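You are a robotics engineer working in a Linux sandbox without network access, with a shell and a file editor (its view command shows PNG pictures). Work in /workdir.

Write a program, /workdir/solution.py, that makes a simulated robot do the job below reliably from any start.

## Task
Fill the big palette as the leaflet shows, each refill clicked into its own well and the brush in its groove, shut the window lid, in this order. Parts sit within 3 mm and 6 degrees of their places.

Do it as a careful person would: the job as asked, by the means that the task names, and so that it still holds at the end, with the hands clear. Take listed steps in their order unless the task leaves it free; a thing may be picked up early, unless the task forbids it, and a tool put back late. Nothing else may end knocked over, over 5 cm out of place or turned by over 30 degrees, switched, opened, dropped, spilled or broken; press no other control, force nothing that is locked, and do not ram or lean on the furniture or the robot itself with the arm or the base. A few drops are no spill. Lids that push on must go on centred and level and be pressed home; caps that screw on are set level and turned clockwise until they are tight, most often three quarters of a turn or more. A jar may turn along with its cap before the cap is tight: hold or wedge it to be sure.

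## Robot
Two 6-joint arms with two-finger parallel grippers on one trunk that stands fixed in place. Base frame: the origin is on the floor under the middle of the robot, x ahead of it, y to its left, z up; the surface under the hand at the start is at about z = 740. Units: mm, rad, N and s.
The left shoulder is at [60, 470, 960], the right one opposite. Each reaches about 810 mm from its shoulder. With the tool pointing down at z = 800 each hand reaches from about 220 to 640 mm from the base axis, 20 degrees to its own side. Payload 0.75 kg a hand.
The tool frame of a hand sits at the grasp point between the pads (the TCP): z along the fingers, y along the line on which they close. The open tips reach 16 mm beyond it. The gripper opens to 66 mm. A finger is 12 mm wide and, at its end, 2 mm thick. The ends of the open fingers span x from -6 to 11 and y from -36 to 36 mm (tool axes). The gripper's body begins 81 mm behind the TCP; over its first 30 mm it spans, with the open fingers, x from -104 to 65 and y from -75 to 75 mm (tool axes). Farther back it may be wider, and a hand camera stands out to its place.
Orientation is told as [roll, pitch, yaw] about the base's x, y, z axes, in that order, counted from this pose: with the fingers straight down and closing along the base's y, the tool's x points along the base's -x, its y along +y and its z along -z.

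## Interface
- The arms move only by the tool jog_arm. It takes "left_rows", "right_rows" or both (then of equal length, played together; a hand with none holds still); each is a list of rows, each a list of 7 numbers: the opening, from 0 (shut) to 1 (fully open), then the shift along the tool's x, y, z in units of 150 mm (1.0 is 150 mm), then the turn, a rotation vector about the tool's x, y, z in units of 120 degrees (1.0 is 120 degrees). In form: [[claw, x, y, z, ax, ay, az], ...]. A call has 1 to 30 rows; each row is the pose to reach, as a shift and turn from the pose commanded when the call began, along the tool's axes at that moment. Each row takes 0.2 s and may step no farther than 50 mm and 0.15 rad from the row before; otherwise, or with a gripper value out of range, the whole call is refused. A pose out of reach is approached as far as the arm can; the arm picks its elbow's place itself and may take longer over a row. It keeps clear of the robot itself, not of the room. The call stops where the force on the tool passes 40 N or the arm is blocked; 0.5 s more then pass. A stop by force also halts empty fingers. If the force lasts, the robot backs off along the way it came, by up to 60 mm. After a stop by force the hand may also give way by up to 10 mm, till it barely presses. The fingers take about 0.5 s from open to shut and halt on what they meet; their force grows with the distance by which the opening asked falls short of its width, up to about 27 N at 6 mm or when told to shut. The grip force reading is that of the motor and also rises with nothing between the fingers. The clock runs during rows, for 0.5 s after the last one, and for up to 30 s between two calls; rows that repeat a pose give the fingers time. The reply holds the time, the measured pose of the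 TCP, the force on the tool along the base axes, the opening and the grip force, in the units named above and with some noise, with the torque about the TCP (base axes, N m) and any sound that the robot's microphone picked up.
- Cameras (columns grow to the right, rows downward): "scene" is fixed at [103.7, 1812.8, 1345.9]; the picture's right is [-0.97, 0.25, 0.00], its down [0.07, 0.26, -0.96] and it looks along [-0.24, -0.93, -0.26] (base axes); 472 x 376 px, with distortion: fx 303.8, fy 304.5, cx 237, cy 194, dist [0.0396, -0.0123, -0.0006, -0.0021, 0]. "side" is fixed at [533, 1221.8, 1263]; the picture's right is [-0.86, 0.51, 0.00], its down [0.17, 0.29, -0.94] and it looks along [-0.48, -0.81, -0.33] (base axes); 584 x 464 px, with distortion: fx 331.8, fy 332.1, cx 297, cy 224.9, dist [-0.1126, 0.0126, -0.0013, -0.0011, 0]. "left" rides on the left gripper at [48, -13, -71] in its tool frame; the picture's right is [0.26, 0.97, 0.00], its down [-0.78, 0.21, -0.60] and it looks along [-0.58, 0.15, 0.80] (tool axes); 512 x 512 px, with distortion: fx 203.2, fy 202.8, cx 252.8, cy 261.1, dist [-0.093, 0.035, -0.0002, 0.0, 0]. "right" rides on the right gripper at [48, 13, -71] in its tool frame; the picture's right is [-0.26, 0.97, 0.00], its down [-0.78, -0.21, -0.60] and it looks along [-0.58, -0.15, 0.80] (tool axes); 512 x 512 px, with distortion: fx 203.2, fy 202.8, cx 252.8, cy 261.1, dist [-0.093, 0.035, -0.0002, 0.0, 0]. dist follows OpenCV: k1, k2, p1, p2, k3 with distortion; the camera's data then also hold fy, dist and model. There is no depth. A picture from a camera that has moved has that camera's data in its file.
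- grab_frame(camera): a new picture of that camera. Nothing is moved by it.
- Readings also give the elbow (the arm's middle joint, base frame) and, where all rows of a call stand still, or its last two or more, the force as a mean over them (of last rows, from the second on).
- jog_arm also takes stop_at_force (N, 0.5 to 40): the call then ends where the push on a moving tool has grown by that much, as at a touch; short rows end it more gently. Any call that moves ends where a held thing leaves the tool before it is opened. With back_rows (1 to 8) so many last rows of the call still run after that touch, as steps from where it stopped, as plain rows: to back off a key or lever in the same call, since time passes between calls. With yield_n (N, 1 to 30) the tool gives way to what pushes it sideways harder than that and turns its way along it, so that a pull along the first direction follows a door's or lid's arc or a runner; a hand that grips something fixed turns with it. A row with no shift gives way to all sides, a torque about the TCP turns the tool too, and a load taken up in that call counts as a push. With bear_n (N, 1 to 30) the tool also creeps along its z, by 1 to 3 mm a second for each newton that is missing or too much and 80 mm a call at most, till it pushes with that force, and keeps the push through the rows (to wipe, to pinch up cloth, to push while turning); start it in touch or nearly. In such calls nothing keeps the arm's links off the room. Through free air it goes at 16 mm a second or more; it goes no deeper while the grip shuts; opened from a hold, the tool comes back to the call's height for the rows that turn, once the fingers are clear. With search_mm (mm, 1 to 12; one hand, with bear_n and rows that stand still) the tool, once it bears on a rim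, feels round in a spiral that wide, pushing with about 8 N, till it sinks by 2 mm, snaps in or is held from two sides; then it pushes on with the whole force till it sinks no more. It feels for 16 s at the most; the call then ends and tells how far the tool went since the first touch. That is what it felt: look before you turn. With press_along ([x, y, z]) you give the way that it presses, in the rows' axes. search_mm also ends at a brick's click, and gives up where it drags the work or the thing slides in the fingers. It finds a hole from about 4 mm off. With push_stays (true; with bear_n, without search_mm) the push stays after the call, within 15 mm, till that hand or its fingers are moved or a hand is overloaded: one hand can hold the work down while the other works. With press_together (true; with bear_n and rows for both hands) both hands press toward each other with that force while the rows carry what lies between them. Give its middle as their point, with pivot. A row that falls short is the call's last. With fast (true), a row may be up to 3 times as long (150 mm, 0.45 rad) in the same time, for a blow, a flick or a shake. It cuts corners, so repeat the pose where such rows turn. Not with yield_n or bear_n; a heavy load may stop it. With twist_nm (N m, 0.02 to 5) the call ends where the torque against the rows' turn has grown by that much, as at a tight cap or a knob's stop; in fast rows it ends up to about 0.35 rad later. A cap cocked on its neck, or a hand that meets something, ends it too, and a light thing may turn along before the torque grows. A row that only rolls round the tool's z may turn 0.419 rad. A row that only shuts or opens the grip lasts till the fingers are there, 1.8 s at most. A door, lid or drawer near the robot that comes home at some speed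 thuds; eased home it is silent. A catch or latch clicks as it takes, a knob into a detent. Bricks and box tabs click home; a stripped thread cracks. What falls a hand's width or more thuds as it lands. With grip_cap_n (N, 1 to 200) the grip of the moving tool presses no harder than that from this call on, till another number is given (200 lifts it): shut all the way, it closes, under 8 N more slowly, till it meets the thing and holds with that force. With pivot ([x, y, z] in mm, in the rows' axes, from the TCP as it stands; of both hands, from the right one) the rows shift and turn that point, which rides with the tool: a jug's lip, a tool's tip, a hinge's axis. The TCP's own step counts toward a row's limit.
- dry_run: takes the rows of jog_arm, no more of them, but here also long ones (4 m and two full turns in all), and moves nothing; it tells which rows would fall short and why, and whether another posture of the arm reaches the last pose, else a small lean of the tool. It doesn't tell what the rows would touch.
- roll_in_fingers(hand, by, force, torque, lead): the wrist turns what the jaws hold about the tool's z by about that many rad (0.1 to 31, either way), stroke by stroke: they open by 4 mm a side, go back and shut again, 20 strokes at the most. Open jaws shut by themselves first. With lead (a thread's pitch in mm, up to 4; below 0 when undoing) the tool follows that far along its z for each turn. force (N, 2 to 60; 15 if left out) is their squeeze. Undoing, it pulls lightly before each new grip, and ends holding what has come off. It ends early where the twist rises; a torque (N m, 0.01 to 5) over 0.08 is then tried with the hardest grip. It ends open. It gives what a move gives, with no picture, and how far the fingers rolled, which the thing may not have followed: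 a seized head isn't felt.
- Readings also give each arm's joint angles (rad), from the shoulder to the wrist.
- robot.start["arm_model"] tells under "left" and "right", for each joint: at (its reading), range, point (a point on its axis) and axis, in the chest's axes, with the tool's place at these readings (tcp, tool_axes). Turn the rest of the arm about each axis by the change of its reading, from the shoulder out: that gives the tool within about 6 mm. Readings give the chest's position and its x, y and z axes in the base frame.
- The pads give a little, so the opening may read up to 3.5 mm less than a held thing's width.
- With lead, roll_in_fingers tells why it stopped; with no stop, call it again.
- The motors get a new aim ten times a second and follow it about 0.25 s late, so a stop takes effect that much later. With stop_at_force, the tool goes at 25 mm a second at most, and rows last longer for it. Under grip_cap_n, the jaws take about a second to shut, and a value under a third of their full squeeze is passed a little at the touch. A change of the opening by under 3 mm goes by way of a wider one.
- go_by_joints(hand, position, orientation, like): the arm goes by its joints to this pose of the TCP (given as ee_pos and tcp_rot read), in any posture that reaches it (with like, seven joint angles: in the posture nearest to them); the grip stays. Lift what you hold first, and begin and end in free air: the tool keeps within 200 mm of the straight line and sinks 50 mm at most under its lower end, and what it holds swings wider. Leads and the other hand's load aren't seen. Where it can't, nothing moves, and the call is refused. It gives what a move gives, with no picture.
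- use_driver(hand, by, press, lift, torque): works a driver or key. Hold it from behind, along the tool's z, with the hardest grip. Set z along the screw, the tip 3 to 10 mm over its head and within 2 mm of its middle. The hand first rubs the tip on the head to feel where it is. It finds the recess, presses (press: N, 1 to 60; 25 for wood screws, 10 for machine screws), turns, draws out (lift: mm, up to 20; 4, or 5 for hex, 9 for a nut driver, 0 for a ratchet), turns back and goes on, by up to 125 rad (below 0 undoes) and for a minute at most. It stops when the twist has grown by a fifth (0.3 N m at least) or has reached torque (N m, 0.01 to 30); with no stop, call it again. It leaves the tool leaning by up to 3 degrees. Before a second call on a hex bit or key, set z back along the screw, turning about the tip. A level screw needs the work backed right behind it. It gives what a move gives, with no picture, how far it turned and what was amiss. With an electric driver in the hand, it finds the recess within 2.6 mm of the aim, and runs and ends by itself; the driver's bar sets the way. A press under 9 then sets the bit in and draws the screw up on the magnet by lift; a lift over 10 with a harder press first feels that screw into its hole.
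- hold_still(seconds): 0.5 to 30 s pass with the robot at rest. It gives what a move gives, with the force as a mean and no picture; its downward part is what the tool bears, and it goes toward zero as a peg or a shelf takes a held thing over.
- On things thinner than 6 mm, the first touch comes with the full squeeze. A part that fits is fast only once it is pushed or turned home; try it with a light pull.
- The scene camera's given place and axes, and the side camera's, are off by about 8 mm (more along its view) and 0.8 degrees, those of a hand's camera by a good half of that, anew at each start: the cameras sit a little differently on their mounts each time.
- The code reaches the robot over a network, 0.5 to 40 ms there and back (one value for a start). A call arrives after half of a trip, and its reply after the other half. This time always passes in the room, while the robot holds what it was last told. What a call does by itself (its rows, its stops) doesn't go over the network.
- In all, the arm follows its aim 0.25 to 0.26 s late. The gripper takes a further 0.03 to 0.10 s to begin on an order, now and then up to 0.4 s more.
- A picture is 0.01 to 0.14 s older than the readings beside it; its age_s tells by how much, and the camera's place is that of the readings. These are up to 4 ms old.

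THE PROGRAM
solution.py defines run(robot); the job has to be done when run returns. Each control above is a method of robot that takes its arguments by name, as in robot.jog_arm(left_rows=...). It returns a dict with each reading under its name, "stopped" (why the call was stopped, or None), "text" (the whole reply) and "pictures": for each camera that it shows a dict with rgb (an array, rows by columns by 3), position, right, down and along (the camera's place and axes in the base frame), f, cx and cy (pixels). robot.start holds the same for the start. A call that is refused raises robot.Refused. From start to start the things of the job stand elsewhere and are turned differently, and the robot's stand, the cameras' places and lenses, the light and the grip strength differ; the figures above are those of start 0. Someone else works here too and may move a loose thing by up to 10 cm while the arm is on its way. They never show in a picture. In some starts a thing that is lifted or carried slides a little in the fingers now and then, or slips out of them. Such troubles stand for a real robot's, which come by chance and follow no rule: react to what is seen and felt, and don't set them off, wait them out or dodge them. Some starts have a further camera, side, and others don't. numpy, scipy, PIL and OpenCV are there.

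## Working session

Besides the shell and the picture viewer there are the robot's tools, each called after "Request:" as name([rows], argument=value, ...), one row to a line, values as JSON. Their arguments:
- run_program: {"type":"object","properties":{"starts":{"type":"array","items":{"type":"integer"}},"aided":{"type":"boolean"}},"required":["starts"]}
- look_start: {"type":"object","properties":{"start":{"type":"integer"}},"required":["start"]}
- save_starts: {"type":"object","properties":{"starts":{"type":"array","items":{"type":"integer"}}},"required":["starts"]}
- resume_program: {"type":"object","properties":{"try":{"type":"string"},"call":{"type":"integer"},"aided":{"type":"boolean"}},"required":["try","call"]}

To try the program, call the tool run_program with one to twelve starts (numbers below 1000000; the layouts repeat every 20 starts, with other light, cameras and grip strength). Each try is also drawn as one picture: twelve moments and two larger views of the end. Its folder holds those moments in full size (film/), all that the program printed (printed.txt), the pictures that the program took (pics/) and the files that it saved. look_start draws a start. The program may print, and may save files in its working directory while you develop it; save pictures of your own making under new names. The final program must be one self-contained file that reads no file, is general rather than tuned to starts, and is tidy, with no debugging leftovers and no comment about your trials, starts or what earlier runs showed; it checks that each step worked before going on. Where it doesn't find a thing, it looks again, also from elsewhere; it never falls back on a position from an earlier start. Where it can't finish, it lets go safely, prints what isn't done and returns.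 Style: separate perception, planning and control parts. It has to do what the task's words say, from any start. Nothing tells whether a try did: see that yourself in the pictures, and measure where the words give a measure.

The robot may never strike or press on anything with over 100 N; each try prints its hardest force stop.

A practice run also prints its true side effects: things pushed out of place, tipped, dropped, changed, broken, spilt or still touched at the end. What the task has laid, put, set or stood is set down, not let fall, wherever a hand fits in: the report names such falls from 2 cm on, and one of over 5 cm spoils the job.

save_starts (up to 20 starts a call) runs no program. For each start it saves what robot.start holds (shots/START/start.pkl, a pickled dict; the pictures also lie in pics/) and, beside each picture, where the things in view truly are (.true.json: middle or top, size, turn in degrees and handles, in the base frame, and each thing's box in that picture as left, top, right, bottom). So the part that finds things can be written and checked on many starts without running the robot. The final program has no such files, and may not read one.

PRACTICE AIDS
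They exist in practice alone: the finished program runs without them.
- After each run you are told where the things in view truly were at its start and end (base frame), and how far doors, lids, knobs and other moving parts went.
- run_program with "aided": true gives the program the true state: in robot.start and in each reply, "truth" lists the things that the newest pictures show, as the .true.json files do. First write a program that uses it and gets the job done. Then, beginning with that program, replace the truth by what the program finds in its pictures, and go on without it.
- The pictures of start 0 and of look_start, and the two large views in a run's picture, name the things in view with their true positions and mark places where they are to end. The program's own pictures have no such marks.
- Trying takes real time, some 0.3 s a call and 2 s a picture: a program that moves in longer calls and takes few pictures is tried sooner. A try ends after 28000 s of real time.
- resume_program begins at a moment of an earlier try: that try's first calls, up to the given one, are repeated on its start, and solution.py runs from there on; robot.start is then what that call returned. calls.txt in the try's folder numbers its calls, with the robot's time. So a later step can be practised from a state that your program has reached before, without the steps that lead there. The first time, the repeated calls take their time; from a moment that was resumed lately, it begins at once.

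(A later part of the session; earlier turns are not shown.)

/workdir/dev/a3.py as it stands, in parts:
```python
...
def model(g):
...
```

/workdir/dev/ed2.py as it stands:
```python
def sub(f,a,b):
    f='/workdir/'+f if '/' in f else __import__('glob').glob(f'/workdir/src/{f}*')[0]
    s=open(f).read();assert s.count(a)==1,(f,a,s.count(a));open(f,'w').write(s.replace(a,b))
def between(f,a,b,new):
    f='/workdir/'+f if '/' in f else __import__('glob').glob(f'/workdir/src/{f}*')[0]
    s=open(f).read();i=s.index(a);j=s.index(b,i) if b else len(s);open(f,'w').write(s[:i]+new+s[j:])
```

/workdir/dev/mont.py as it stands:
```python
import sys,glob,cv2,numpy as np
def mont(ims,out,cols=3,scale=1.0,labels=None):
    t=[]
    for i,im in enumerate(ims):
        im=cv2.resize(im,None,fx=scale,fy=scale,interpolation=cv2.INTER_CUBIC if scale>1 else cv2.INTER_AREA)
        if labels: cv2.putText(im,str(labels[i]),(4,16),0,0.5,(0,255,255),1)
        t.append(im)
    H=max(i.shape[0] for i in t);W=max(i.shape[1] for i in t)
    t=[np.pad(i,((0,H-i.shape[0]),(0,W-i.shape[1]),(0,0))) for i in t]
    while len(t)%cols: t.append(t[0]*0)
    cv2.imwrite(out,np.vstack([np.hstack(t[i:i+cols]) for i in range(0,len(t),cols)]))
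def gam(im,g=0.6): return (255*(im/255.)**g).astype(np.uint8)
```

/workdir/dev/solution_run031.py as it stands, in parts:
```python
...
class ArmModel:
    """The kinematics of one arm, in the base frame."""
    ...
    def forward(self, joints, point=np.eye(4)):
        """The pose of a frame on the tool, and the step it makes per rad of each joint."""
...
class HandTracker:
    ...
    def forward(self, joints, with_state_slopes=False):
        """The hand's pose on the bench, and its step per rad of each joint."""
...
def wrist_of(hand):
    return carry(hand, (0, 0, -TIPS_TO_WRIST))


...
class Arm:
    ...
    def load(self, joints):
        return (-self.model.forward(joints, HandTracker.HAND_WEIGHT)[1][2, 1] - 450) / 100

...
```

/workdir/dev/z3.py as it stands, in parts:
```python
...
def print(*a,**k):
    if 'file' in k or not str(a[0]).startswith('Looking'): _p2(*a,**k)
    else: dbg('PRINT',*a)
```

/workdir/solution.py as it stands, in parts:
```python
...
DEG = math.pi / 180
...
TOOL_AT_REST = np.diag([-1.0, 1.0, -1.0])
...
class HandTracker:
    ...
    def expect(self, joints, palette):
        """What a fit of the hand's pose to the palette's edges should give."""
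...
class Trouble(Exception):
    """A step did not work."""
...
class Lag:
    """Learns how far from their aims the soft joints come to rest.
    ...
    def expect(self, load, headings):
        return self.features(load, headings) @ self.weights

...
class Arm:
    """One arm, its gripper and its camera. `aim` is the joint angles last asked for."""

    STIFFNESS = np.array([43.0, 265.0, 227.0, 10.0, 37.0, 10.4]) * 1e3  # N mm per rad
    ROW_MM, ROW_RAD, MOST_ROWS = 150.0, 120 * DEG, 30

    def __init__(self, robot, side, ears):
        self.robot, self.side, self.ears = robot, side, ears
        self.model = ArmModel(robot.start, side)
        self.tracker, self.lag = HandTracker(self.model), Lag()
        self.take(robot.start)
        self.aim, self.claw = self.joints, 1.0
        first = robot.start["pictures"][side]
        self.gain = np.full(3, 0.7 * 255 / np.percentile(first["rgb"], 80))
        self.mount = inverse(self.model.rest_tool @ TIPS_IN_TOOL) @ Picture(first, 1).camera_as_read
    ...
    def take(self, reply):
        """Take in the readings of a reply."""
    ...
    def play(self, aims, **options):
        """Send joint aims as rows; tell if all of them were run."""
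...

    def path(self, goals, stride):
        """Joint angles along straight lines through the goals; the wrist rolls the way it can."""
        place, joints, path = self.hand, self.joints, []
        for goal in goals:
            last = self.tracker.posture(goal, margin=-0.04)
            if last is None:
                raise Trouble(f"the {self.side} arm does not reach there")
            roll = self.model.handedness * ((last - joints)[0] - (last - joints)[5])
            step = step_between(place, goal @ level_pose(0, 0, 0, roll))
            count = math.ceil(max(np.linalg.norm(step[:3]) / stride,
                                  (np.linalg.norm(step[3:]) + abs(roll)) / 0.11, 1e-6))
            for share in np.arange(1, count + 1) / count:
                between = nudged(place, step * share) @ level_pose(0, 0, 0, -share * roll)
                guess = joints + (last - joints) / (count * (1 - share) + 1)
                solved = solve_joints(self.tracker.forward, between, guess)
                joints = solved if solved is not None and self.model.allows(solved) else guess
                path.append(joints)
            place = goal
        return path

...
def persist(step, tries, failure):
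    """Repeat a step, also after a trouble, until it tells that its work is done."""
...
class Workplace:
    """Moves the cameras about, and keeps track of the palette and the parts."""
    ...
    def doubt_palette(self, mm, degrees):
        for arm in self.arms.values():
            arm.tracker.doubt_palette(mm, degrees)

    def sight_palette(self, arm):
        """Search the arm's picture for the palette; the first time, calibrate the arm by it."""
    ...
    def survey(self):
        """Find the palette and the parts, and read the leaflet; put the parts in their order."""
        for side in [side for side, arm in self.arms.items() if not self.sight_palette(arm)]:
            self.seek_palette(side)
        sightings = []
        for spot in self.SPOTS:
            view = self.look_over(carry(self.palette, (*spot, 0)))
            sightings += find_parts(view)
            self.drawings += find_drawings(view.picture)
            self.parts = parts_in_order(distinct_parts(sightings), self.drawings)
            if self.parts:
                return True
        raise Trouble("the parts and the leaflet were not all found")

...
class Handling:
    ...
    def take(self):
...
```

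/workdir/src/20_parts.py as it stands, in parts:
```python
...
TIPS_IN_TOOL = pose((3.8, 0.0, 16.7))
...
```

```bash
cd /workdir/dev && cat > t1.py <<'E'
from lib import *
import glob
for p in sorted(glob.glob('/workdir/shots/*/start.pkl'),key=lambda p:int(p.split('/')[-2])):
    s=pickle.load(open(p,'rb'))
    print(p.split('/')[-2],s['left_joint angles'],s['left_ee_pos'],s['left_tcp_rot'],'|',s['right_joint angles'][3])
s=pickle.load(open('/workdir/shots/535/start.pkl','rb'))
print(s['arm_model']['left'])
print(s['text'][:1500])
E
python3 t1.py; cat ../runs/035_start535/pics/00[16]_left.json ../runs/035_start535/pics/011_left.json | tr -d ' \n' | cut -c1-1500
```

```text
0 [0.958, 0.546, 0.0, 0.972, 0.002, 1.646, 0.955] [348.0, 59.2, 1001.0] [0.019, 0.014, -0.003] | 1.578
1 [1.002, 0.808, 0.0, 0.51, 0.002, 1.85, 0.995] [352.3, 12.0, 1000.0] [0.021, 0.016, -0.007] | 1.73
2 [0.925, 0.38, 0.0, 1.239, 0.002, 1.543, 0.92] [338.1, 101.1, 1002.1] [0.016, 0.012, -0.004] | 1.419
3 [0.97, 0.592, 0.0, 0.895, -0.002, 1.679, 0.963] [349.0, 48.9, 1001.3] [0.021, 0.012, -0.005] | 1.477
4 [1.11, 0.689, 0.0, 0.548, 0.002, 1.927, 1.105] [288.6, 7.8, 1052.1] [0.019, 0.012, -0.005] | 1.552
5 [0.97, 0.6, 0.0, 0.881, 0.0, 1.684, 0.965] [349.4, 47.0, 1000.6] [0.019, 0.014, -0.005] | 1.522
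6 [0.946, 0.48, 0.0, 1.084, 0.002, 1.602, 0.939] [344.3, 75.2, 1001.0] [0.017, 0.014, -0.007] | 1.557
7 [1.133, 0.744, 0.0, 0.627, 0.0, 1.794, 1.126] [287.6, -15.2, 1000.1] [0.023, 0.01, -0.005] | 1.737
8 [1.134, 0.759, 0.0, 0.599, 0.002, 1.808, 1.127] [287.4, -17.7, 1000.5] [0.023, 0.011, -0.007] | 1.524
9 [0.925, 0.387, 0.0, 1.227, 0.0, 1.548, 0.922] [339.4, 99.5, 1002.0] [0.018, 0.012, -0.003] | 1.461
10 [0.981, 0.661, 0.0, 0.778, 0.002, 1.728, 0.976] [350.9, 34.9, 1000.1] [0.021, 0.016, -0.005] | 1.311
11 [1.072, 0.422, 0.0, 0.923, 0.002, 1.819, 1.066] [282.5, 61.1, 1076.2] [0.019, 0.012, -0.005] | 1.641
12 [0.944, 0.48, 0.0, 1.014, 0.0, 1.67, 0.939] [345.2, 76.7, 1022.0] [0.019, 0.012, -0.004] | 1.47
13 [0.948, 0.485, 0.0, 1.075, 0.002, 1.606, 0.941] [344.7, 73.6, 1000.8] [0.019, 0.014, -0.005] | 1.492
14 [0.969, 0.595, 0.0, 0.89, 0.0, 1.679, 0.963] [349.6, 48.0, 1000.8] [0.019, 0.012, -0.005] | 1.613
15 [0.998, 0.766, 0.0, 0.586, 0.002, 1.815, 0.991] [351.7, 17.0, 1000.2] [0.021, 0.014, -0.007] | 1.607
16 [1.096, 0.572, 0.0, 0.749, 0.0, 1.845, 1.089] [287.8, 26.7, 1054.2] [0.021, 0.01, -0.005] | 1.454
17 [0.974, 0.613, 0.0, 0.859, 0.0, 1.693, 0.969] [349.7, 43.8, 1000.9] [0.019, 0.014, -0.005] | 1.555
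18 [0.942, 0.459, 0.0, 1.115, 0.0, 1.59, 0.937] [343.4, 80.3, 1001.6] [0.017, 0.014, -0.004] | 1.464
19 [1.089, 0.527, 0.0, 0.824, 0.0, 1.813, 1.086] [287.1, 35.4, 1054.9] [0.021, 0.01, -0.004] | 1.391
48 [1.15, 0.934, 0.0, 0.265, 0.002, 1.965, 1.141] [285.4, -33.4, 1000.1] [0.019, 0.009, -0.007] | 1.635
204 [1.115, 0.829, 0.0, 0.251, 0.002, 2.084, 1.11] [288.9, 1.3, 1060.1] [0.021, 0.012, -0.006] | 1.482
207 [1.129, 0.719, 0.0, 0.674, 0.0, 1.775, 1.122] [287.8, -11.2, 1000.4] [0.023, 0.01, -0.005] | 1.67
209 [1.059, 0.328, 0.0, 1.068, 0.0, 1.763, 1.058] [277.8, 81.9, 1076.8] [0.018, 0.009, -0.002] | 1.415
300 [1.079, 0.456, 0.0, 0.958, 0.002, 1.749, 1.075] [285.4, 49.1, 1049.9] [0.019, 0.012, -0.003] | 1.627
301 [1.082, 0.478, 0.0, 0.908, 0.002, 1.78, 1.077] [285.7, 45.4, 1054.7] [0.021, 0.012, -0.003] | 1.454
302 [0.967, 0.578, 0.0, 0.92, 0.002, 1.669, 0.96] [348.9, 51.5, 1001.1] [0.017, 0.014, -0.005] | 1.48
303 [1.077, 0.426, 0.0, 1.009, 0.0, 1.73, 1.07] [283.6, 55.6, 1049.2] [0.021, 0.011, -0.007] | 1.447
304 [1.117, 0.651, 0.0, 0.794, 0.002, 1.723, 1.112] [288.4, 0.6, 1000.6] [0.021, 0.012, -0.005] | 1.58
305 [0.941, 0.463, 0.0, 1.114, 0.002, 1.592, 0.937] [343.4, 80.2, 1000.8] [0.019, 0.014, -0.003] | 1.29
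306 [0.939, 0.445, 0.0, 1.141, 0.002, 1.581, 0.932] [342.1, 84.6, 1001.3] [0.019, 0.016, -0.005] | 1.421
307 [1.004, 0.819, 0.0, 0.475, 0.0, 1.861, 0.998] [353.2, 9.3, 1003.6] [0.011, 0.007, -0.005] | 1.548
308 [1.121, 0.658, 0.0, 0.782, 0.002, 1.726, 1.112] [287.8, -0.7, 1000.6] [0.021, 0.01, -0.007] | 1.934
309 [0.951, 0.508, 0.0, 1.035, 0.0, 1.621, 0.946] [346.3, 68.8, 1001.3] [0.019, 0.014, -0.003] | 1.318
310 [0.944, 0.48, 0.0, 1.084, 0.002, 1.602, 0.939] [345.1, 75.7, 1001.0] [0.019, 0.016, -0.003] | 1.504
311 [1.096, 0.585, 0.0, 0.709, 0.002, 1.871, 1.089] [287.5, 25.8, 1059.7] [0.021, 0.012, -0.007] | 1.503
312 [0.955, 0.524, 0.0, 1.011, -0.002, 1.63, 0.951] [347.3, 64.9, 1001.2] [0.019, 0.012, -0.003] | 1.482
313 [0.972, 0.607, 0.0, 0.869, 0.002, 1.689, 0.965] [349.4, 45.5, 1000.7] [0.021, 0.014, -0.005] | 1.473
314 [1.084, 0.476, 0.0, 0.937, 0.0, 1.752, 1.077] [285.9, 44.0, 1046.8] [0.021, 0.011, -0.005] | 1.463
315 [0.995, 0.745, 0.0, 0.625, 0.002, 1.798, 0.988] [351.6, 19.8, 999.8] [0.021, 0.014, -0.007] | 1.785
316 [1.093, 0.536, 0.0, 0.831, 0.002, 1.798, 1.086] [287.1, 31.8, 1048.6] [0.021, 0.01, -0.005] | 1.421
317 [1.07, 0.401, 0.0, 0.988, 0.002, 1.775, 1.066] [281.9, 64.2, 1067.0] [0.019, 0.012, -0.003] | 1.597
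318 [1.075, 0.45, 0.0, 0.876, 0.002, 1.84, 1.07] [283.4, 56.2, 1077.3] [0.021, 0.012, -0.005] | 1.412
319 [1.079, 0.475, 0.0, 0.874, 0.0, 1.817, 1.073] [285.4, 49.0, 1066.1] [0.023, 0.012, -0.005] | 1.63
421 [1.012, 0.974, 0.0, 0.19, 0.003, 2.0, 1.005] [352.5, 1.1, 998.4] [0.017, 0.014, -0.007] | 1.742
535 [1.15, 1.012, 0.0, 0.159, 0.002, 2.012, 1.141] [286.2, -35.6, 986.0] [0.036, 0.017, -0.007] | 1.733
{'at': [1.14965, 1.01177, 0.0, 0.1583, 0.00157, 2.01236, 1.14197], 'range': [[-3.05433, 3.05433], [-1.81514, 1.22173], [0.0, 0.0], [0.03491, 3.10669], [-3.05433, 3.05433], [-1.8326, 2.19911], [-3.05433, 3.05433]], 'point': [[60.0, 470.0, -48.0], [60.0, 470.0, 0.0], [60.0, 470.0, 0.0], [176.9, 209.1, 108.6], [252.1, 41.0, 186.7], [289.8, -43.0, 225.7], [287.9, -39.2, 121.0]], 'axis': [[0.0, 0.0, -1.0], [0.9126, 0.4088, 0.0], [0.0, 0.0, 0.0], [0.9126, 0.4088, 0.0], [-0.3764, 0.8403, -0.3901], [0.9129, 0.4082, -0.0014], [0.018, -0.0368, 0.9992]], 'slides': [False, False, False, False, False, False, False], 'tcp': [286.3, -35.7, 26.1], 'tool_axes': [[-0.9998, 0.0072, 0.0175], [0.0079, 0.9993, 0.0366], [-0.0172, 0.0368, -0.9992]]}
t: 0.0
left_ee_pos: [286.2, -35.6, 986.0]
left_tcp_rot: [0.036, 0.017, -0.007]
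left_wrist_force: [-1.4, 1.9, -3.3]
left_ft_torque: [0.12, 0.04, 0.02]
left_grip_width: 65.8
left_grasp_force: 0.1
left_joint angles: [1.15, 1.012, 0.0, 0.159, 0.002, 2.012, 1.141]
left_elbow: [173.7, 205.9, 1069.6]
right_ee_pos: [361.8, -377.1, 1056.4]
right_tcp_rot: [-0.007, 0.016, 0.0]
right_wrist_force: [0.5, -0.3, 0.3]
right_ft_torque: [0.01, -0.03, -0.01]
right_grip_width: 65.9
right_grasp_force: 0.1
right_joint angles: [0.298, -0.133, 0.0, 1.733, -0.002, 1.559, 0.298]
right_elbow: [80.6, -462.3, 1264.0]
chest position: [-0.1, -0.0, 960.0]
chest axes: [[1.0, 0.0, 0.0], [0.0, 1.0, 0.0], [0.0, 0.0, 1.0]]
{"position":[240.0,-50.7,1055.4],"right":[-0.2483,0.9677,0.0429],"down":[0.7885,0.1762,0.5894],"along":[0.5628,0.1802,-0.8067],"f":203.2,"cx":252.8,"cy":261.1,"fy":202.8,"dist":[-0.093,0.035,-0.0002,0.0,0],"model":"radial","age_s":0.044}{"position":[524.9,472.7,1152.4],"right":[-0.3148,0.9409,-0.1246],"down":[0.7646,0.3292,0.5541],"along":[0.5624,0.0792,-0.8231],"f":203.2,"cx":252.8,"cy":261.1,"fy":202.8,"dist":[-0.093,0.035,-0.0002,0.0,0],"model":"radial","age_s":0.023}{"position":[525.0,473.1,1152.2],"right":[-0.3158,0.9406,-0.1244],"down":[0.7652,0.33,0.5527],"along":[0.561,0.0794,-0.824],"f":203.2,"cx":252.8,"cy":261.1,"fy":202.8,"dist":[-0.093,0.035,-0.0002,0.0,0],"model":"radial","age_s":0.043}
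```

```bash
cd /workdir/dev && head -12 ../runs/035_start421/calls.txt; for f in $(ls ../runs/035_start421/pics/*_left.json | head -5); do echo $f $(tr -d ' \n' < $f | cut -c1-130); done; cat > t1.py <<'E'
from lib import *
st=pickle.load(open('/workdir/shots/421/start.pkl','rb'));M=ArmModel(st,'left')
print([(e,round(np.linalg.norm(wrist_of(M.forward(np.array([0,.5,e,0,1,0]),TIPS_IN_TOOL)[0])-M.points[1]),1)) for e in(0.03,.1,.15,.18,.2,.22,.25,.3,.4,.5,.6,.7,.8,.9,1.0,1.1)])
for n in (421,535,204,48):
    st=pickle.load(open(f'/workdir/shots/{n}/start.pkl','rb'));M=ArmModel(st,'left');q=M.rest
    for e in (0.7,0.8,0.9):
        b=q+(e-q[2])*np.array([0,-.57,1,0,-.43,0]);print(n,e,M.forward(q)[0][:3,3].round(),M.forward(b)[0][:3,3].round())
E
python3 t1.py; cat lib.py | head -20; grep -n "TOOL_AT_REST\|TIPS_TO_WRIST\|^BENCH_HEIGHT" ../src/10_geometry.py ../src/20_parts.py ../src/30_edges.py
```

```text
1 0.5 s grab_frame
2 5.2 s grab_frame
3 12.5 s jog_arm
4 12.6 s grab_frame
5 15.7 s grab_frame
6 21.1 s jog_arm
7 22.8 s jog_arm
8 22.8 s grab_frame
9 26.0 s grab_frame
10 33.7 s jog_arm
11 33.7 s grab_frame
12 42.6 s jog_arm
../runs/035_start421/pics/000_left.json {"position":[304.8,-12.2,1069.8],"right":[-0.2491,0.9682,0.0205],"down":[0.7841,0.1892,0.5911],"along":[0.5684,0.1634,-0.8064],"f"
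../runs/035_start421/pics/001_left.json {"position":[304.3,-11.4,1072.8],"right":[-0.2488,0.9684,0.0177],"down":[0.7843,0.1907,0.5903],"along":[0.5683,0.1607,-0.8069],"f"
../runs/035_start421/pics/006_left.json {"position":[520.8,388.5,1144.5],"right":[-0.242,0.9697,-0.0321],"down":[0.8053,0.2192,0.5509],"along":[0.5412,0.1075,-0.834],"f":
../runs/035_start421/pics/011_left.json {"position":[517.3,363.9,1143.1],"right":[-0.2568,0.9652,-0.048],"down":[0.8101,0.242,0.5338],"along":[0.5269,0.0982,-0.8442],"f":
../runs/035_start421/pics/015_left.json {"position":[241.3,-20.3,1017.5],"right":[-0.2345,0.92,-0.3141],"down":[0.703,0.3836,0.5988],"along":[0.6714,-0.0804,-0.7368],"f":
[(0.03, np.float64(600.3)), (0.1, np.float64(601.6)), (0.15, np.float64(602.1)), (0.18, np.float64(602.2)), (0.2, np.float64(602.2)), (0.22, np.float64(602.2)), (0.25, np.float64(602.0)), (0.3, np.float64(601.3)), (0.4, np.float64(598.9)), (0.5, np.float64(595.0)), (0.6, np.float64(589.7)), (0.7, np.float64(582.8)), (0.8, np.float64(574.5)), (0.9, np.float64(564.7)), (1.0, np.float64(553.6)), (1.1, np.float64(541.0))]
421 0.7 [352.   1. 998.] [ 338.   24. 1011.]
421 0.8 [352.   1. 998.] [ 333.   32. 1012.]
421 0.9 [352.   1. 998.] [ 328.   41. 1011.]
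535 0.7 [286. -36. 986.] [ 275.  -11. 1001.]
535 0.8 [286. -36. 986.] [ 271.   -3. 1001.]
535 0.9 [286. -36. 986.] [ 267.    7. 1001.]
204 0.7 [ 289.    1. 1060.] [ 277.   25. 1068.]
204 0.8 [ 289.    1. 1060.] [ 273.   34. 1067.]
204 0.9 [ 289.    1. 1060.] [ 268.   43. 1066.]
48 0.7 [ 286.  -34. 1000.] [ 275.  -11. 1010.]
48 0.8 [ 286.  -34. 1000.] [ 271.   -2. 1010.]
48 0.9 [ 286.  -34. 1000.] [ 267.    8. 1010.]
import glob,sys,pickle,time
sys.path.insert(0,'/workdir/dev')
_src=''.join(open(f).read() for f in sorted(glob.glob('/workdir/src/*.py')))
open('/tmp/_sol.py','w').write(_src)
sys.path.insert(0,'/tmp')
from _sol import *
import _sol
from mont import mont,gam
np.set_printoptions(precision=2, suppress=True, linewidth=200)
def bgr(pic): return (np.clip(cv2.cvtColor(pic.lab,cv2.COLOR_Lab2BGR),0,1)**0.7*255).astype(np.uint8)
def draw(pic,pts,s=2,im=None,col=(0,0,255)):
    if im is None: im=cv2.resize(bgr(pic),None,fx=s,fy=s,interpolation=cv2.INTER_CUBIC)
    for u in pic.project(pts[pic.shows(pts)]): cv2.circle(im,tuple((((u+.5)*s-.5)*16).astype(int)),13,col,-1,cv2.LINE_AA,4)
    return im
def views(run):
    for l in pickle.load(open(f'/workdir/runs/{run}/log.pkl','rb')):
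        if l[0]=='view':
            v=View(Picture(l[3],l[4]),l[5],l[6],l[7]);v.tag,v.side,v.pal,v.extra=l[1],l[2],l[8],l[9:];yield v
def im8(v): return (np.clip(v.picture.rgb[...,::-1],0,1)*255).astype(np.uint8)
LAY=dict(pearl=(70,232),gold=(-20,165),copper=(160,232),rose=(160,165),lilac=(-20,232),bronze=(70,165),ivory=(70,-212),peach=(104,-152),cherry=(138,-212),plum=(-32,-152),navy=(2,-212),moss=(172,-152),charcoal=(36,-152))
../src/10_geometry.py:24:TOOL_AT_REST = np.diag([-1.0, 1.0, -1.0])
../src/10_geometry.py:52:    return pose(place, turn(UP * yaw) @ TOOL_AT_REST @ turn((0, -tilt, 0)))
../src/20_parts.py:54:BENCH_HEIGHT = 756.0
../src/20_parts.py:58:TIPS_TO_WRIST = 217.0
```

```bash
cd /workdir/dev && cat ed2.py | head -20; cat > e_bend.py <<'E'
from ed2 import *
sub('70','''    ROW_MM, ROW_RAD, MOST_ROWS = 150.0, 120 * DEG, 30
''','''    ROW_MM, ROW_RAD, MOST_ROWS = 150.0, 120 * DEG, 30
    STRAIGHT_ELBOW, BENT_ELBOW = 0.45, 0.8
''')
sub('70','''    def path(self, goals, stride):
''','''    def bend_elbow(self):
        """Draw in a nearly straight arm by its joints, for rows cannot steer it from there."""
        if self.joints[2] >= self.STRAIGHT_ELBOW:
            return
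        keeping_level = np.array([0, -0.57, 1, 0, -0.43, 0])
        bent = self.joints + (self.BENT_ELBOW - self.joints[2]) * keeping_level
        tool = self.model.forward(bent)[0]
        angles = Rotation.from_matrix(tool[:3, :3] @ TOOL_AT_REST).as_euler("xyz")
        self.take(self.robot.go_by_joints(hand=self.side, position=tool[:3, 3].tolist(),
                                          orientation=angles.tolist(),
                                          like=np.insert(bent, 2, 0).tolist()))
        self.aim = self.joints if self.stopped else bent
        if self.joints[2] < self.STRAIGHT_ELBOW:
            raise Trouble(f"the {self.side} elbow did not bend")

    def path(self, goals, stride):
''')
sub('80','''        for side in [side for side, arm in self.arms.items() if not self.sight_palette(arm)]:
''','''        for arm in self.arms.values():
            arm.bend_elbow()
        for side in [side for side, arm in self.arms.items() if not self.sight_palette(arm)]:
''')
E
python3 e_bend.py; cat > z6.py <<'E'


np.set_printoptions(precision=3, suppress=True, linewidth=200)
def run(robot):
    w=Workplace(robot);a=w.arms['left'];print('start',a.joints)
    g=robot.go_by_joints
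    a.bend_elbow();print('bent',a.joints,'aim',a.aim,a.stopped)
    a.play([a.aim]*2);print('still',a.joints)
    old=Lag.learn
    def learn(s,load,h,tr,lag,sl):
        print('lag',(lag*1e3).round(0),'exp',(s.expect(load,h)*1e3).round(0));old(s,load,h,tr,lag,sl)
    Lag.learn=learn
    sp=w.sight_palette
    w.sight_palette=lambda arm:(lambda r:(print('sight',arm.side,r),r)[1])(sp(arm))
    persist(w.survey,3,'x');print(len(w.parts),a.joints)
E
cd .. && cat src/*.py dev/z6.py > solution.py
```

```text
def sub(f,a,b):
    f='/workdir/'+f if '/' in f else __import__('glob').glob(f'/workdir/src/{f}*')[0]
    s=open(f).read();assert s.count(a)==1,(f,a,s.count(a));open(f,'w').write(s.replace(a,b))
def between(f,a,b,new):
    f='/workdir/'+f if '/' in f else __import__('glob').glob(f'/workdir/src/{f}*')[0]
    s=open(f).read();i=s.index(a);j=s.index(b,i) if b else len(s);open(f,'w').write(s[:i]+new+s[j:])
```

Request:
run_program(starts=[535,421,204], aided=true)

```text
start 535: the program crashed; ended at 2 s after 1 calls; force stops 0; side effects: none; picture: runs/037_start535/film.png
truly, at the start (base frame, mm): pink eye brush middle [375.0, -430.0, 761.0], turned 0.0 degrees; pearl highlighter refill middle [375.0, 72.0, 759.0], turned -90.0 degrees; gold highlighter refill middle [285.0, 5.0, 759.0], turned -90.0 degrees; copper highlighter refill middle [465.0, 72.0, 759.0], turned -90.0 degrees; rose highlighter refill middle [465.0, 5.0, 759.0], turned -90.0 degrees; lilac highlighter refill middle [285.0, 72.0, 759.0], turned -90.0 degrees; bronze highlighter refill middle [375.0, 5.0, 759.0], turned -90.0 degrees; ivory eyeshadow refill middle [375.0, -372.0, 759.0], turned 90.0 degrees; peach eyeshadow refill middle [409.0, -312.0, 759.0],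 turned 90.0 degrees; cherry eyeshadow refill middle [443.0, -372.0, 759.0], turned 90.0 degrees; plum eyeshadow refill middle [273.0, -312.0, 759.0], turned 90.0 degrees; navy eyeshadow refill middle [307.0, -372.0, 759.0], turned 90.0 degrees; moss eyeshadow refill middle [477.0, -312.0, 759.0], turned 90.0 degrees; charcoal eyeshadow refill middle [341.0, -312.0, 759.0], turned 90.0 degrees; window lid middle [445.0, -160.0, 750.0], turned to 180.0 degrees (shut 0.0, open 180.0); big refill palette middle [307.0, -160.0, 754.0], turned -90.0 degrees
truly, at the end (base frame, mm): pink eye brush middle [375.0, -430.0, 761.0], turned 0.0 degrees; pearl highlighter refill middle [375.0, 72.0, 759.0], turned -90.0 degrees; gold highlighter refill middle [285.0, 5.0, 759.0], turned -90.0 degrees; copper highlighter refill middle [465.0, 72.0, 759.0], turned -90.0 degrees; rose highlighter refill middle [465.0, 5.0, 759.0], turned -90.0 degrees; lilac highlighter refill middle [285.0, 72.0, 759.0], turned -90.0 degrees; bronze highlighter refill middle [375.0, 5.0, 759.0], turned -90.0 degrees; ivory eyeshadow refill middle [375.0, -372.0, 759.0], turned 90.0 degrees; peach eyeshadow refill middle [409.0, -312.0, 759.0], turned 90.0 degrees; cherry eyeshadow refill middle [443.0, -372.0, 759.0], turned 90.0 degrees; plum eyeshadow refill middle [273.0, -312.0, 759.0], turned 90.0 degrees; navy eyeshadow refill middle [307.0, -372.0, 759.0], turned 90.0 degrees; moss eyeshadow refill middle [477.0, -312.0, 759.0], turned 90.0 degrees; charcoal eyeshadow refill middle [341.0, -312.0, 759.0], turned 90.0 degrees; window lid middle [445.0, -160.0, 750.0], turned to 180.0 degrees (shut 0.0, open 180.0); big refill palette middle [307.0, -160.0, 754.0], turned -90.0 degrees
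truly, parts that move: window lid turns from 0 (shut) to 180 (open) degrees: 180 at the start, 180 to 180 on the way, 180 at the end
start [1.15  1.028 0.126 0.001 2.028 1.142]
Traceback (most recent call last):
  File "solution.py", line 2014, in run
    a.bend_elbow();print('bent',a.joints,'aim',a.aim,a.stopped)
    ~~~~~~~~~~~~^^
  File "solution.py", line 1397, in bend_elbow
    raise Trouble(f"the {self.side} elbow did not bend")
<run_path>.Trouble: the left elbow did not bend

start 421: the program crashed; ended at 2 s after 1 calls; force stops 0; side effects: none; picture: runs/037_start421/film.png
truly, at the start (base frame, mm): pink eye brush middle [375.0, -380.0, 761.0], turned 0.0 degrees; pearl highlighter refill middle [375.0, 122.0, 759.0], turned -90.0 degrees; gold highlighter refill middle [285.0, 55.0, 759.0], turned -90.0 degrees; copper highlighter refill middle [465.0, 122.0, 759.0], turned -90.0 degrees; rose highlighter refill middle [465.0, 55.0, 759.0], turned -90.0 degrees; lilac highlighter refill middle [285.0, 122.0, 759.0], turned -90.0 degrees; bronze highlighter refill middle [375.0, 55.0, 759.0], turned -90.0 degrees; ivory eyeshadow refill middle [375.0, -322.0, 759.0], turned 90.0 degrees; peach eyeshadow refill middle [409.0, -262.0, 759.0], turned 90.0 degrees; cherry eyeshadow refill middle [443.0, -322.0, 759.0], turned 90.0 degrees; plum eyeshadow refill middle [273.0, -262.0, 759.0], turned 90.0 degrees; navy eyeshadow refill middle [307.0, -322.0, 759.0], turned 90.0 degrees; moss eyeshadow refill middle [477.0, -262.0, 759.0], turned 90.0 degrees; charcoal eyeshadow refill middle [341.0, -262.0, 759.0], turned 90.0 degrees; window lid middle [445.0, -110.0, 750.0], turned to 180.0 degrees (shut 0.0, open 180.0); big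 refill palette middle [307.0, -110.0, 754.0], turned -90.0 degrees
truly, at the end (base frame, mm): pink eye brush middle [375.0, -380.0, 761.0], turned 0.0 degrees; pearl highlighter refill middle [375.0, 122.0, 759.0], turned -90.0 degrees; gold highlighter refill middle [285.0, 55.0, 759.0], turned -90.0 degrees; copper highlighter refill middle [465.0, 122.0, 759.0], turned -90.0 degrees; rose highlighter refill middle [465.0, 55.0, 759.0], turned -90.0 degrees; lilac highlighter refill middle [285.0, 122.0, 759.0], turned -90.0 degrees; bronze highlighter refill middle [375.0, 55.0, 759.0], turned -90.0 degrees; ivory eyeshadow refill middle [375.0, -322.0, 759.0], turned 90.0 degrees; peach eyeshadow refill middle [409.0, -262.0, 759.0], turned 90.0 degrees; cherry eyeshadow refill middle [443.0, -322.0, 759.0], turned 90.0 degrees; plum eyeshadow refill middle [273.0, -262.0, 759.0], turned 90.0 degrees; navy eyeshadow refill middle [307.0, -322.0, 759.0], turned 90.0 degrees; moss eyeshadow refill middle [477.0, -262.0, 759.0], turned 90.0 degrees; charcoal eyeshadow refill middle [341.0, -262.0, 759.0], turned 90.0 degrees; window lid middle [445.0, -110.0, 750.0], turned to 180.0 degrees (shut 0.0, open 180.0); big refill palette middle [307.0, -110.0, 754.0], turned -90.0 degrees
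truly, parts that move: window lid turns from 0 (shut) to 180 (open) degrees: 180 at the start, 180 to 180 on the way, 180 at the end
start [1.012 0.991 0.155 0.004 2.018 1.005]
Traceback (most recent call last):
  File "solution.py", line 2014, in run
    a.bend_elbow();print('bent',a.joints,'aim',a.aim,a.stopped)
    ~~~~~~~~~~~~^^
  File "solution.py", line 1397, in bend_elbow
    raise Trouble(f"the {self.side} elbow did not bend")
<run_path>.Trouble: the left elbow did not bend

start 204: the program ran to its end; ended at 35 s after 15 calls; force stops 0; side effects: none; picture: runs/037_start204/film.png
truly, at the start (base frame, mm): pink eye brush middle [375.0, -380.0, 761.0], turned 0.0 degrees; pearl highlighter refill middle [375.0, 122.0, 759.0], turned -90.0 degrees; gold highlighter refill middle [285.0, 55.0, 759.0], turned -90.0 degrees; copper highlighter refill middle [465.0, 122.0, 759.0], turned -90.0 degrees; rose highlighter refill middle [465.0, 55.0, 759.0], turned -90.0 degrees; lilac highlighter refill middle [285.0, 122.0, 759.0], turned -90.0 degrees; bronze highlighter refill middle [375.0, 55.0, 759.0], turned -90.0 degrees; ivory eyeshadow refill middle [375.0, -322.0, 759.0], turned 90.0 degrees; peach eyeshadow refill middle [409.0, -262.0, 759.0], turned 90.0 degrees; cherry eyeshadow refill middle [443.0, -322.0, 759.0], turned 90.0 degrees; plum eyeshadow refill middle [273.0, -262.0, 759.0], turned 90.0 degrees; navy eyeshadow refill middle [307.0, -322.0, 759.0], turned 90.0 degrees; moss eyeshadow refill middle [477.0, -262.0, 759.0], turned 90.0 degrees; charcoal eyeshadow refill middle [341.0, -262.0, 759.0], turned 90.0 degrees; window lid middle [445.0, -110.0, 750.0], turned to 180.0 degrees (shut 0.0, open 180.0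); big refill palette middle [307.0, -110.0, 754.0], turned -90.0 degrees
truly, at the end (base frame, mm): pink eye brush middle [375.0, -380.0, 761.0], turned 0.0 degrees; pearl highlighter refill middle [375.0, 122.0, 759.0], turned -90.0 degrees; gold highlighter refill middle [285.0, 55.0, 759.0], turned -90.0 degrees; copper highlighter refill middle [465.0, 122.0, 759.0], turned -90.0 degrees; rose highlighter refill middle [465.0, 55.0, 759.0], turned -90.0 degrees; lilac highlighter refill middle [285.0, 122.0, 759.0], turned -90.0 degrees; bronze highlighter refill middle [375.0, 55.0, 759.0], turned -90.0 degrees; ivory eyeshadow refill middle [375.0, -322.0, 759.0], turned 90.0 degrees; peach eyeshadow refill middle [409.0, -262.0, 759.0], turned 90.0 degrees; cherry eyeshadow refill middle [443.0, -322.0, 759.0], turned 90.0 degrees; plum eyeshadow refill middle [273.0, -262.0, 759.0], turned 90.0 degrees; navy eyeshadow refill middle [307.0, -322.0, 759.0], turned 90.0 degrees; moss eyeshadow refill middle [477.0, -262.0, 759.0], turned 90.0 degrees; charcoal eyeshadow refill middle [341.0, -262.0, 759.0], turned 90.0 degrees; window lid middle [445.0, -110.0, 750.0], turned to 180.0 degrees (shut 0.0, open 180.0); big refill palette middle [307.0, -110.0, 754.0], turned -90.0 degrees
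truly, parts that move: window lid turns from 0 (shut) to 180 (open) degrees: 180 at the start, 180 to 180 on the way, 180 at the end
start [1.116 0.839 0.234 0.003 2.094 1.11 ]
bent [1.116 0.549 0.802 0.    1.851 1.108] aim [1.116 0.516 0.8   0.003 1.85  1.11 ] None
still [1.116 0.548 0.806 0.    1.848 1.108]
sight left True
sight right True
lag [-0. -3. 10.  0. -1.  3.] exp [  2. -10.  -6.  -2.   0.   6.]
lag [  3.  -6. -15.  -2.   7.   3.] exp [  2. -10.  -6.  -8.   0.   6.]
lag [2. 1. 3. 2. 3. 3.] exp [ 2. -5.  3.  3.  0.  4.]
lag [ 3. -5.  7. -5.  3.  5.] exp [-4. -2.  4. -1.  1. -2.]
lag [ 2.  9. 18.  9. -4.  5.] exp [ 4.  9.  7. -4.  0.  5.]
lag [-2.  2. 25.  2. -3. -3.] exp [-4. -8. 15. -6.  2. -1.]
lag [-2.  8. 16.  0.  1.  2.] exp [-3.  3. 12.  3. -1. -2.]
14 [ 0.954  0.495  1.373 -0.018  1.287  0.975]
```

```bash
cd /workdir && cat > dev/z6.py <<'E'


np.set_printoptions(precision=3, suppress=True, linewidth=200)
def run(robot):
    w=Workplace(robot);a=w.arms['left'];print('start',a.joints)
    for e in (0.8,1.1,1.4):
        q=np.array(robot.start['left_joint angles'])[ArmModel.JOINTS]
        bent=q+(e-q[2])*np.array([0,-.57,1,0,-.43,0]);tool=a.model.forward(bent)[0]
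        angles=Rotation.from_matrix(tool[:3,:3]@TOOL_AT_REST).as_euler('xyz')
        print('want',bent,tool[:3,3],angles)
        try:
            r=robot.go_by_joints(hand='left',position=tool[:3,3].tolist(),orientation=angles.tolist(),like=np.insert(bent,2,0).tolist())
            print('\n'.join(l for l in r['text'].split('\n') if not l.startswith(('right','chest','truth')))[:900],r['stopped'])
            if r['left_joint angles'][3]>.5: break
        except robot.Refused as x: print('refused',x)
E
cat src/*.py dev/z6.py > solution.py
```

```text
(no output)
```

Request:
run_program(starts=[535], aided=true)

```text
start 535: the program ran to its end; ended at 4 s after 3 calls; force stops 0; side effects: none; picture: runs/038_start535/film.png
truly, at the start (base frame, mm): pink eye brush middle [375.0, -430.0, 761.0], turned 0.0 degrees; pearl highlighter refill middle [375.0, 72.0, 759.0], turned -90.0 degrees; gold highlighter refill middle [285.0, 5.0, 759.0], turned -90.0 degrees; copper highlighter refill middle [465.0, 72.0, 759.0], turned -90.0 degrees; rose highlighter refill middle [465.0, 5.0, 759.0], turned -90.0 degrees; lilac highlighter refill middle [285.0, 72.0, 759.0], turned -90.0 degrees; bronze highlighter refill middle [375.0, 5.0, 759.0], turned -90.0 degrees; ivory eyeshadow refill middle [375.0, -372.0, 759.0], turned 90.0 degrees; peach eyeshadow refill middle [409.0, -312.0, 759.0], turned 90.0 degrees; cherry eyeshadow refill middle [443.0, -372.0, 759.0], turned 90.0 degrees; plum eyeshadow refill middle [273.0, -312.0, 759.0], turned 90.0 degrees; navy eyeshadow refill middle [307.0, -372.0, 759.0], turned 90.0 degrees; moss eyeshadow refill middle [477.0, -312.0, 759.0], turned 90.0 degrees; charcoal eyeshadow refill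 middle [341.0, -312.0, 759.0], turned 90.0 degrees; window lid middle [445.0, -160.0, 750.0], turned to 180.0 degrees (shut 0.0, open 180.0); big refill palette middle [307.0, -160.0, 754.0], turned -90.0 degrees
truly, at the end (base frame, mm): pink eye brush middle [375.0, -430.0, 761.0], turned 0.0 degrees; pearl highlighter refill middle [375.0, 72.0, 759.0], turned -90.0 degrees; gold highlighter refill middle [285.0, 5.0, 759.0], turned -90.0 degrees; copper highlighter refill middle [465.0, 72.0, 759.0], turned -90.0 degrees; rose highlighter refill middle [465.0, 5.0, 759.0], turned -90.0 degrees; lilac highlighter refill middle [285.0, 72.0, 759.0], turned -90.0 degrees; bronze highlighter refill middle [375.0, 5.0, 759.0], turned -90.0 degrees; ivory eyeshadow refill middle [375.0, -372.0, 759.0], turned 90.0 degrees; peach eyeshadow refill middle [409.0, -312.0, 759.0], turned 90.0 degrees; cherry eyeshadow refill middle [443.0, -372.0, 759.0], turned 90.0 degrees; plum eyeshadow refill middle [273.0, -312.0, 759.0], turned 90.0 degrees; navy eyeshadow refill middle [307.0, -372.0, 759.0], turned 90.0 degrees; moss eyeshadow refill middle [477.0, -312.0, 759.0], turned 90.0 degrees; charcoal eyeshadow refill middle [341.0, -312.0, 759.0], turned 90.0 degrees; window lid middle [445.0, -160.0, 750.0], turned to 180.0 degrees (shut 0.0, open 180.0); big refill palette middle [307.0, -160.0, 754.0], turned -90.0 degrees
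truly, parts that move: window lid turns from 0 (shut) to 180 (open) degrees: 180 at the start, 180 to 180 on the way, 180 at the end
start [1.15  1.028 0.126 0.001 2.028 1.142]
want [1.15  0.647 0.8   0.002 1.736 1.141] [ 271.106   -2.726 1001.159] [ 0.037  0.018 -0.008]
t: 2.0
left_ee_pos: [279.0, -19.7, 995.8]
left_tcp_rot: [0.091, 0.043, -0.005]
left_wrist_force: [5.5, -13.0, 7.9]
left_ft_torque: [-0.09, -0.08, 0.04]
left_grip_width: 65.8
left_grasp_force: 0.1
left_joint angles: [1.15, 1.054, 0.0, 0.037, 0.002, 2.15, 1.143]
left_elbow: [177.0, 205.5, 1056.4] None
want [1.15  0.476 1.1   0.002 1.607 1.141] [256.538  29.809 998.427] [ 0.037  0.018 -0.008]
t: 3.0
left_ee_pos: [279.0, -19.7, 995.8]
left_tcp_rot: [0.091, 0.043, -0.005]
left_wrist_force: [5.0, -12.4, 8.3]
left_ft_torque: [-0.05, -0.01, 0.04]
left_grip_width: 65.8
left_grasp_force: 0.1
left_joint angles: [1.15, 1.054, 0.0, 0.037, 0.002, 2.15, 1.143]
left_elbow: [177.0, 205.5, 1056.4] None
want [1.15  0.305 1.4   0.002 1.478 1.141] [237.672  71.964 988.735] [ 0.037  0.018 -0.008]
t: 4.1
left_ee_pos: [279.0, -19.8, 995.8]
left_tcp_rot: [0.091, 0.042, -0.005]
left_wrist_force: [4.4, -10.8, 7.7]
left_ft_torque: [-0.11, -0.09, 0.02]
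left_grip_width: 65.8
left_grasp_force: 0.2
left_joint angles: [1.15, 1.054, 0.0, 0.037, 0.002, 2.15, 1.143]
left_elbow: [177.0, 205.5, 1056.4] None
```

```bash
cd /workdir/dev && cat > e_bend2.py <<'E'
from ed2 import *
between('70','    def bend_elbow(self):','    def path(self, goals, stride):','''    def bend_elbow(self):
        """Draw in a nearly straight arm, whose elbow might else fold the wrong way.

        The hand tips to the end of the wrist's range first, so that only the right way is left."""
        if self.joints[2] >= self.STRAIGHT_ELBOW:
            return
        bend = (self.BENT_ELBOW - self.joints[2]) * np.array([0, -0.57, 1, 0, 0, 0])
        tipped, level = self.joints.copy(), self.joints + bend
        tipped[4], level[4] = self.model.limits[4, 1], level[4] - bend.sum()
        self.play([tipped, tipped + bend / 4, tipped + bend / 2, level, level])
        if self.joints[2] < self.STRAIGHT_ELBOW:
            raise Trouble(f"the {self.side} elbow did not bend")

''')
E
python3 e_bend2.py; cat > z6.py <<'E'


np.set_printoptions(precision=3, suppress=True, linewidth=200)
def run(robot):
    w=Workplace(robot);a=w.arms['left'];print('start',a.joints)
    if abs(robot.start['left_joint angles'][3]-.19)<.005:
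        a.play([a.joints+np.array([0,-.57,1,0,-.43,0])*.5]*2);print('stuck?',a.joints,a.stopped);a.aim=a.joints if a.stopped else a.aim
    try: a.bend_elbow()
    except Trouble as t: print(t)
    print('bent',a.joints,'aim',a.aim,a.stopped)
    old=Lag.learn
    def learn(s,load,h,tr,lag,sl):
        print('lag',(lag*1e3).round(0),'exp',(s.expect(load,h)*1e3).round(0));old(s,load,h,tr,lag,sl)
    Lag.learn=learn
    sp=w.sight_palette
    w.sight_palette=lambda arm:(lambda r:(print('sight',arm.side,r),r)[1])(sp(arm))
    try: persist(w.survey,3,'x');print(len(w.parts),a.joints)
    except Trouble as t: print(t)
E
cd .. && cat src/*.py dev/z6.py > solution.py
```

```text
(no output)
```

Request:
run_program(starts=[535,421], aided=true)

```text
start 535: the program ran to its end; ended at 42 s after 18 calls; force stops 0; side effects: none; picture: runs/039_start535/film.png
truly, at the start (base frame, mm): pink eye brush middle [375.0, -430.0, 761.0], turned 0.0 degrees; pearl highlighter refill middle [375.0, 72.0, 759.0], turned -90.0 degrees; gold highlighter refill middle [285.0, 5.0, 759.0], turned -90.0 degrees; copper highlighter refill middle [465.0, 72.0, 759.0], turned -90.0 degrees; rose highlighter refill middle [465.0, 5.0, 759.0], turned -90.0 degrees; lilac highlighter refill middle [285.0, 72.0, 759.0], turned -90.0 degrees; bronze highlighter refill middle [375.0, 5.0, 759.0], turned -90.0 degrees; ivory eyeshadow refill middle [375.0, -372.0, 759.0], turned 90.0 degrees; peach eyeshadow refill middle [409.0, -312.0, 759.0], turned 90.0 degrees; cherry eyeshadow refill middle [443.0, -372.0, 759.0], turned 90.0 degrees; plum eyeshadow refill middle [273.0, -312.0, 759.0], turned 90.0 degrees; navy eyeshadow refill middle [307.0, -372.0,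 759.0], turned 90.0 degrees; moss eyeshadow refill middle [477.0, -312.0, 759.0], turned 90.0 degrees; charcoal eyeshadow refill middle [341.0, -312.0, 759.0], turned 90.0 degrees; window lid middle [445.0, -160.0, 750.0], turned to 180.0 degrees (shut 0.0, open 180.0); big refill palette middle [307.0, -160.0, 754.0], turned -90.0 degrees
truly, at the end (base frame, mm): pink eye brush middle [375.0, -430.0, 761.0], turned 0.0 degrees; pearl highlighter refill middle [375.0, 72.0, 759.0], turned -90.0 degrees; gold highlighter refill middle [285.0, 5.0, 759.0], turned -90.0 degrees; copper highlighter refill middle [465.0, 72.0, 759.0], turned -90.0 degrees; rose highlighter refill middle [465.0, 5.0, 759.0], turned -90.0 degrees; lilac highlighter refill middle [285.0, 72.0, 759.0], turned -90.0 degrees; bronze highlighter refill middle [375.0, 5.0, 759.0], turned -90.0 degrees; ivory eyeshadow refill middle [375.0, -372.0, 759.0], turned 90.0 degrees; peach eyeshadow refill middle [409.0, -312.0, 759.0], turned 90.0 degrees; cherry eyeshadow refill middle [443.0, -372.0, 759.0], turned 90.0 degrees; plum eyeshadow refill middle [273.0, -312.0, 759.0], turned 90.0 degrees; navy eyeshadow refill middle [307.0, -372.0, 759.0], turned 90.0 degrees; moss eyeshadow refill middle [477.0, -312.0, 759.0], turned 90.0 degrees; charcoal eyeshadow refill middle [341.0, -312.0, 759.0], turned 90.0 degrees; window lid middle [445.0, -160.0, 750.0], turned to 180.0 degrees (shut 0.0, open 180.0); big refill palette middle [307.0, -160.0, 754.0], turned -90.0 degrees
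truly, parts that move: window lid turns from 0 (shut) to 180 (open) degrees: 180 at the start, 180 to 180 on the way, 180 at the end
start [1.15  1.028 0.126 0.001 2.028 1.142]
bent [1.15  0.662 0.813 0.001 1.746 1.141] aim [1.15  0.644 0.8   0.001 1.738 1.142] None
sight left False
sight right True
lag [ 7. -1.  1.  5. -5.  6.] exp [ 2.  1. -6. -2.  0.  6.]
lag [ 2. 10.  4.  1.  2.  3.] exp [  2.  24. -10.  -8.   4.   6.]
sight left True
lag [-16.  -4.  21.  23.  -1. -14.] exp [  2. -14.  11.   4.  -2.   5.]
lag [-2. -4.  6. -1.  9. -3.] exp [-3. -9.  9.  1. -1. -1.]
lag [ 7.  5. -2. -0. -2.  8.] exp [ 4.  5. -3.  4.  1.  4.]
lag [ 3. -2.  3.  2.  1. -0.] exp [ 4. -5.  9. -4. -1.  5.]
lag [-0. -4.  6. -5.  2. -4.] exp [-3. -4.  8.  4. -0. -2.]
lag [ 5. 12. -1.  2.  1.  3.] exp [ 5.  6.  2. -2. -3.  3.]
lag [-14. -16.   6.  19.   3. -19.] exp [ -7. -12.  -1.   5.   3.  -6.]
lag [ -2. -17.  20.   8.  -6.  -5.] exp [ -8.  -9.  10.  15.   2. -10.]
14 [0.994 0.571 1.22  0.081 1.307 1.029]

start 421: the program ran to its end; ended at 37 s after 15 calls; force stops 0; side effects: none; picture: runs/039_start421/film.png
truly, at the start (base frame, mm): pink eye brush middle [375.0, -380.0, 761.0], turned 0.0 degrees; pearl highlighter refill middle [375.0, 122.0, 759.0], turned -90.0 degrees; gold highlighter refill middle [285.0, 55.0, 759.0], turned -90.0 degrees; copper highlighter refill middle [465.0, 122.0, 759.0], turned -90.0 degrees; rose highlighter refill middle [465.0, 55.0, 759.0], turned -90.0 degrees; lilac highlighter refill middle [285.0, 122.0, 759.0], turned -90.0 degrees; bronze highlighter refill middle [375.0, 55.0, 759.0], turned -90.0 degrees; ivory eyeshadow refill middle [375.0, -322.0, 759.0], turned 90.0 degrees; peach eyeshadow refill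 middle [409.0, -262.0, 759.0], turned 90.0 degrees; cherry eyeshadow refill middle [443.0, -322.0, 759.0], turned 90.0 degrees; plum eyeshadow refill middle [273.0, -262.0, 759.0], turned 90.0 degrees; navy eyeshadow refill middle [307.0, -322.0, 759.0], turned 90.0 degrees; moss eyeshadow refill middle [477.0, -262.0, 759.0], turned 90.0 degrees; charcoal eyeshadow refill middle [341.0, -262.0, 759.0], turned 90.0 degrees; window lid middle [445.0, -110.0, 750.0], turned to 180.0 degrees (shut 0.0, open 180.0); big refill palette middle [307.0, -110.0, 754.0], turned -90.0 degrees
truly, at the end (base frame, mm): pink eye brush middle [375.0, -380.0, 761.0], turned 0.0 degrees; pearl highlighter refill middle [375.0, 122.0, 759.0], turned -90.0 degrees; gold highlighter refill middle [285.0, 55.0, 759.0], turned -90.0 degrees; copper highlighter refill middle [465.0, 122.0, 759.0], turned -90.0 degrees; rose highlighter refill middle [465.0, 55.0, 759.0], turned -90.0 degrees; lilac highlighter refill middle [285.0, 122.0, 759.0], turned -90.0 degrees; bronze highlighter refill middle [375.0, 55.0, 759.0], turned -90.0 degrees; ivory eyeshadow refill middle [375.0, -322.0, 759.0], turned 90.0 degrees; peach eyeshadow refill middle [409.0, -262.0, 759.0], turned 90.0 degrees; cherry eyeshadow refill middle [443.0, -322.0, 759.0], turned 90.0 degrees; plum eyeshadow refill middle [273.0, -262.0, 759.0], turned 90.0 degrees; navy eyeshadow refill middle [307.0, -322.0, 759.0], turned 90.0 degrees; moss eyeshadow refill middle [477.0, -262.0, 759.0], turned 90.0 degrees; charcoal eyeshadow refill middle [341.0, -262.0, 759.0], turned 90.0 degrees; window lid middle [445.0, -110.0, 750.0], turned to 180.0 degrees (shut 0.0, open 180.0); big refill palette middle [307.0,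 -110.0, 754.0], turned -90.0 degrees
truly, parts that move: window lid turns from 0 (shut) to 180 (open) degrees: 180 at the start, 180 to 180 on the way, 180 at the end
start [1.012 0.991 0.155 0.004 2.018 1.005]
stuck? [1.012 1.022 0.037 0.003 2.15  1.007] None
bent [1.01  0.604 0.789 0.004 1.831 1.001] aim [1.012 0.587 0.8   0.003 1.822 1.007] None
sight left True
sight right True
lag [-13. -10.   8.  19.  -8.  -9.] exp [  2. -10.  -7.  -7.   1.   6.]
lag [ -4.  -6.  -5. -11.  -1.   2.] exp [ -4. -10.  -6.  -8.   0.   0.]
lag [-0. -4.  8. -1.  1. -0.] exp [  2.  -4.   6. -11.  -2.   7.]
lag [-1. -8. 15. -7. -0. -1.] exp [-5. -4.  8. -0. -1. -2.]
lag [ 2. 10. 10.  4. -0.  5.] exp [ 2.  8. 10. -8. -3.  4.]
lag [-14. -14.  19.  18.   1. -25.] exp [-7. -8. 12. 12. -2. -5.]
lag [ -3. -18.  22.   2. -10.  -4.] exp [ -8.  -8.  10.  18.  -2. -12.]
14 [ 0.951  0.465  1.396 -0.005  1.292  0.951]
```

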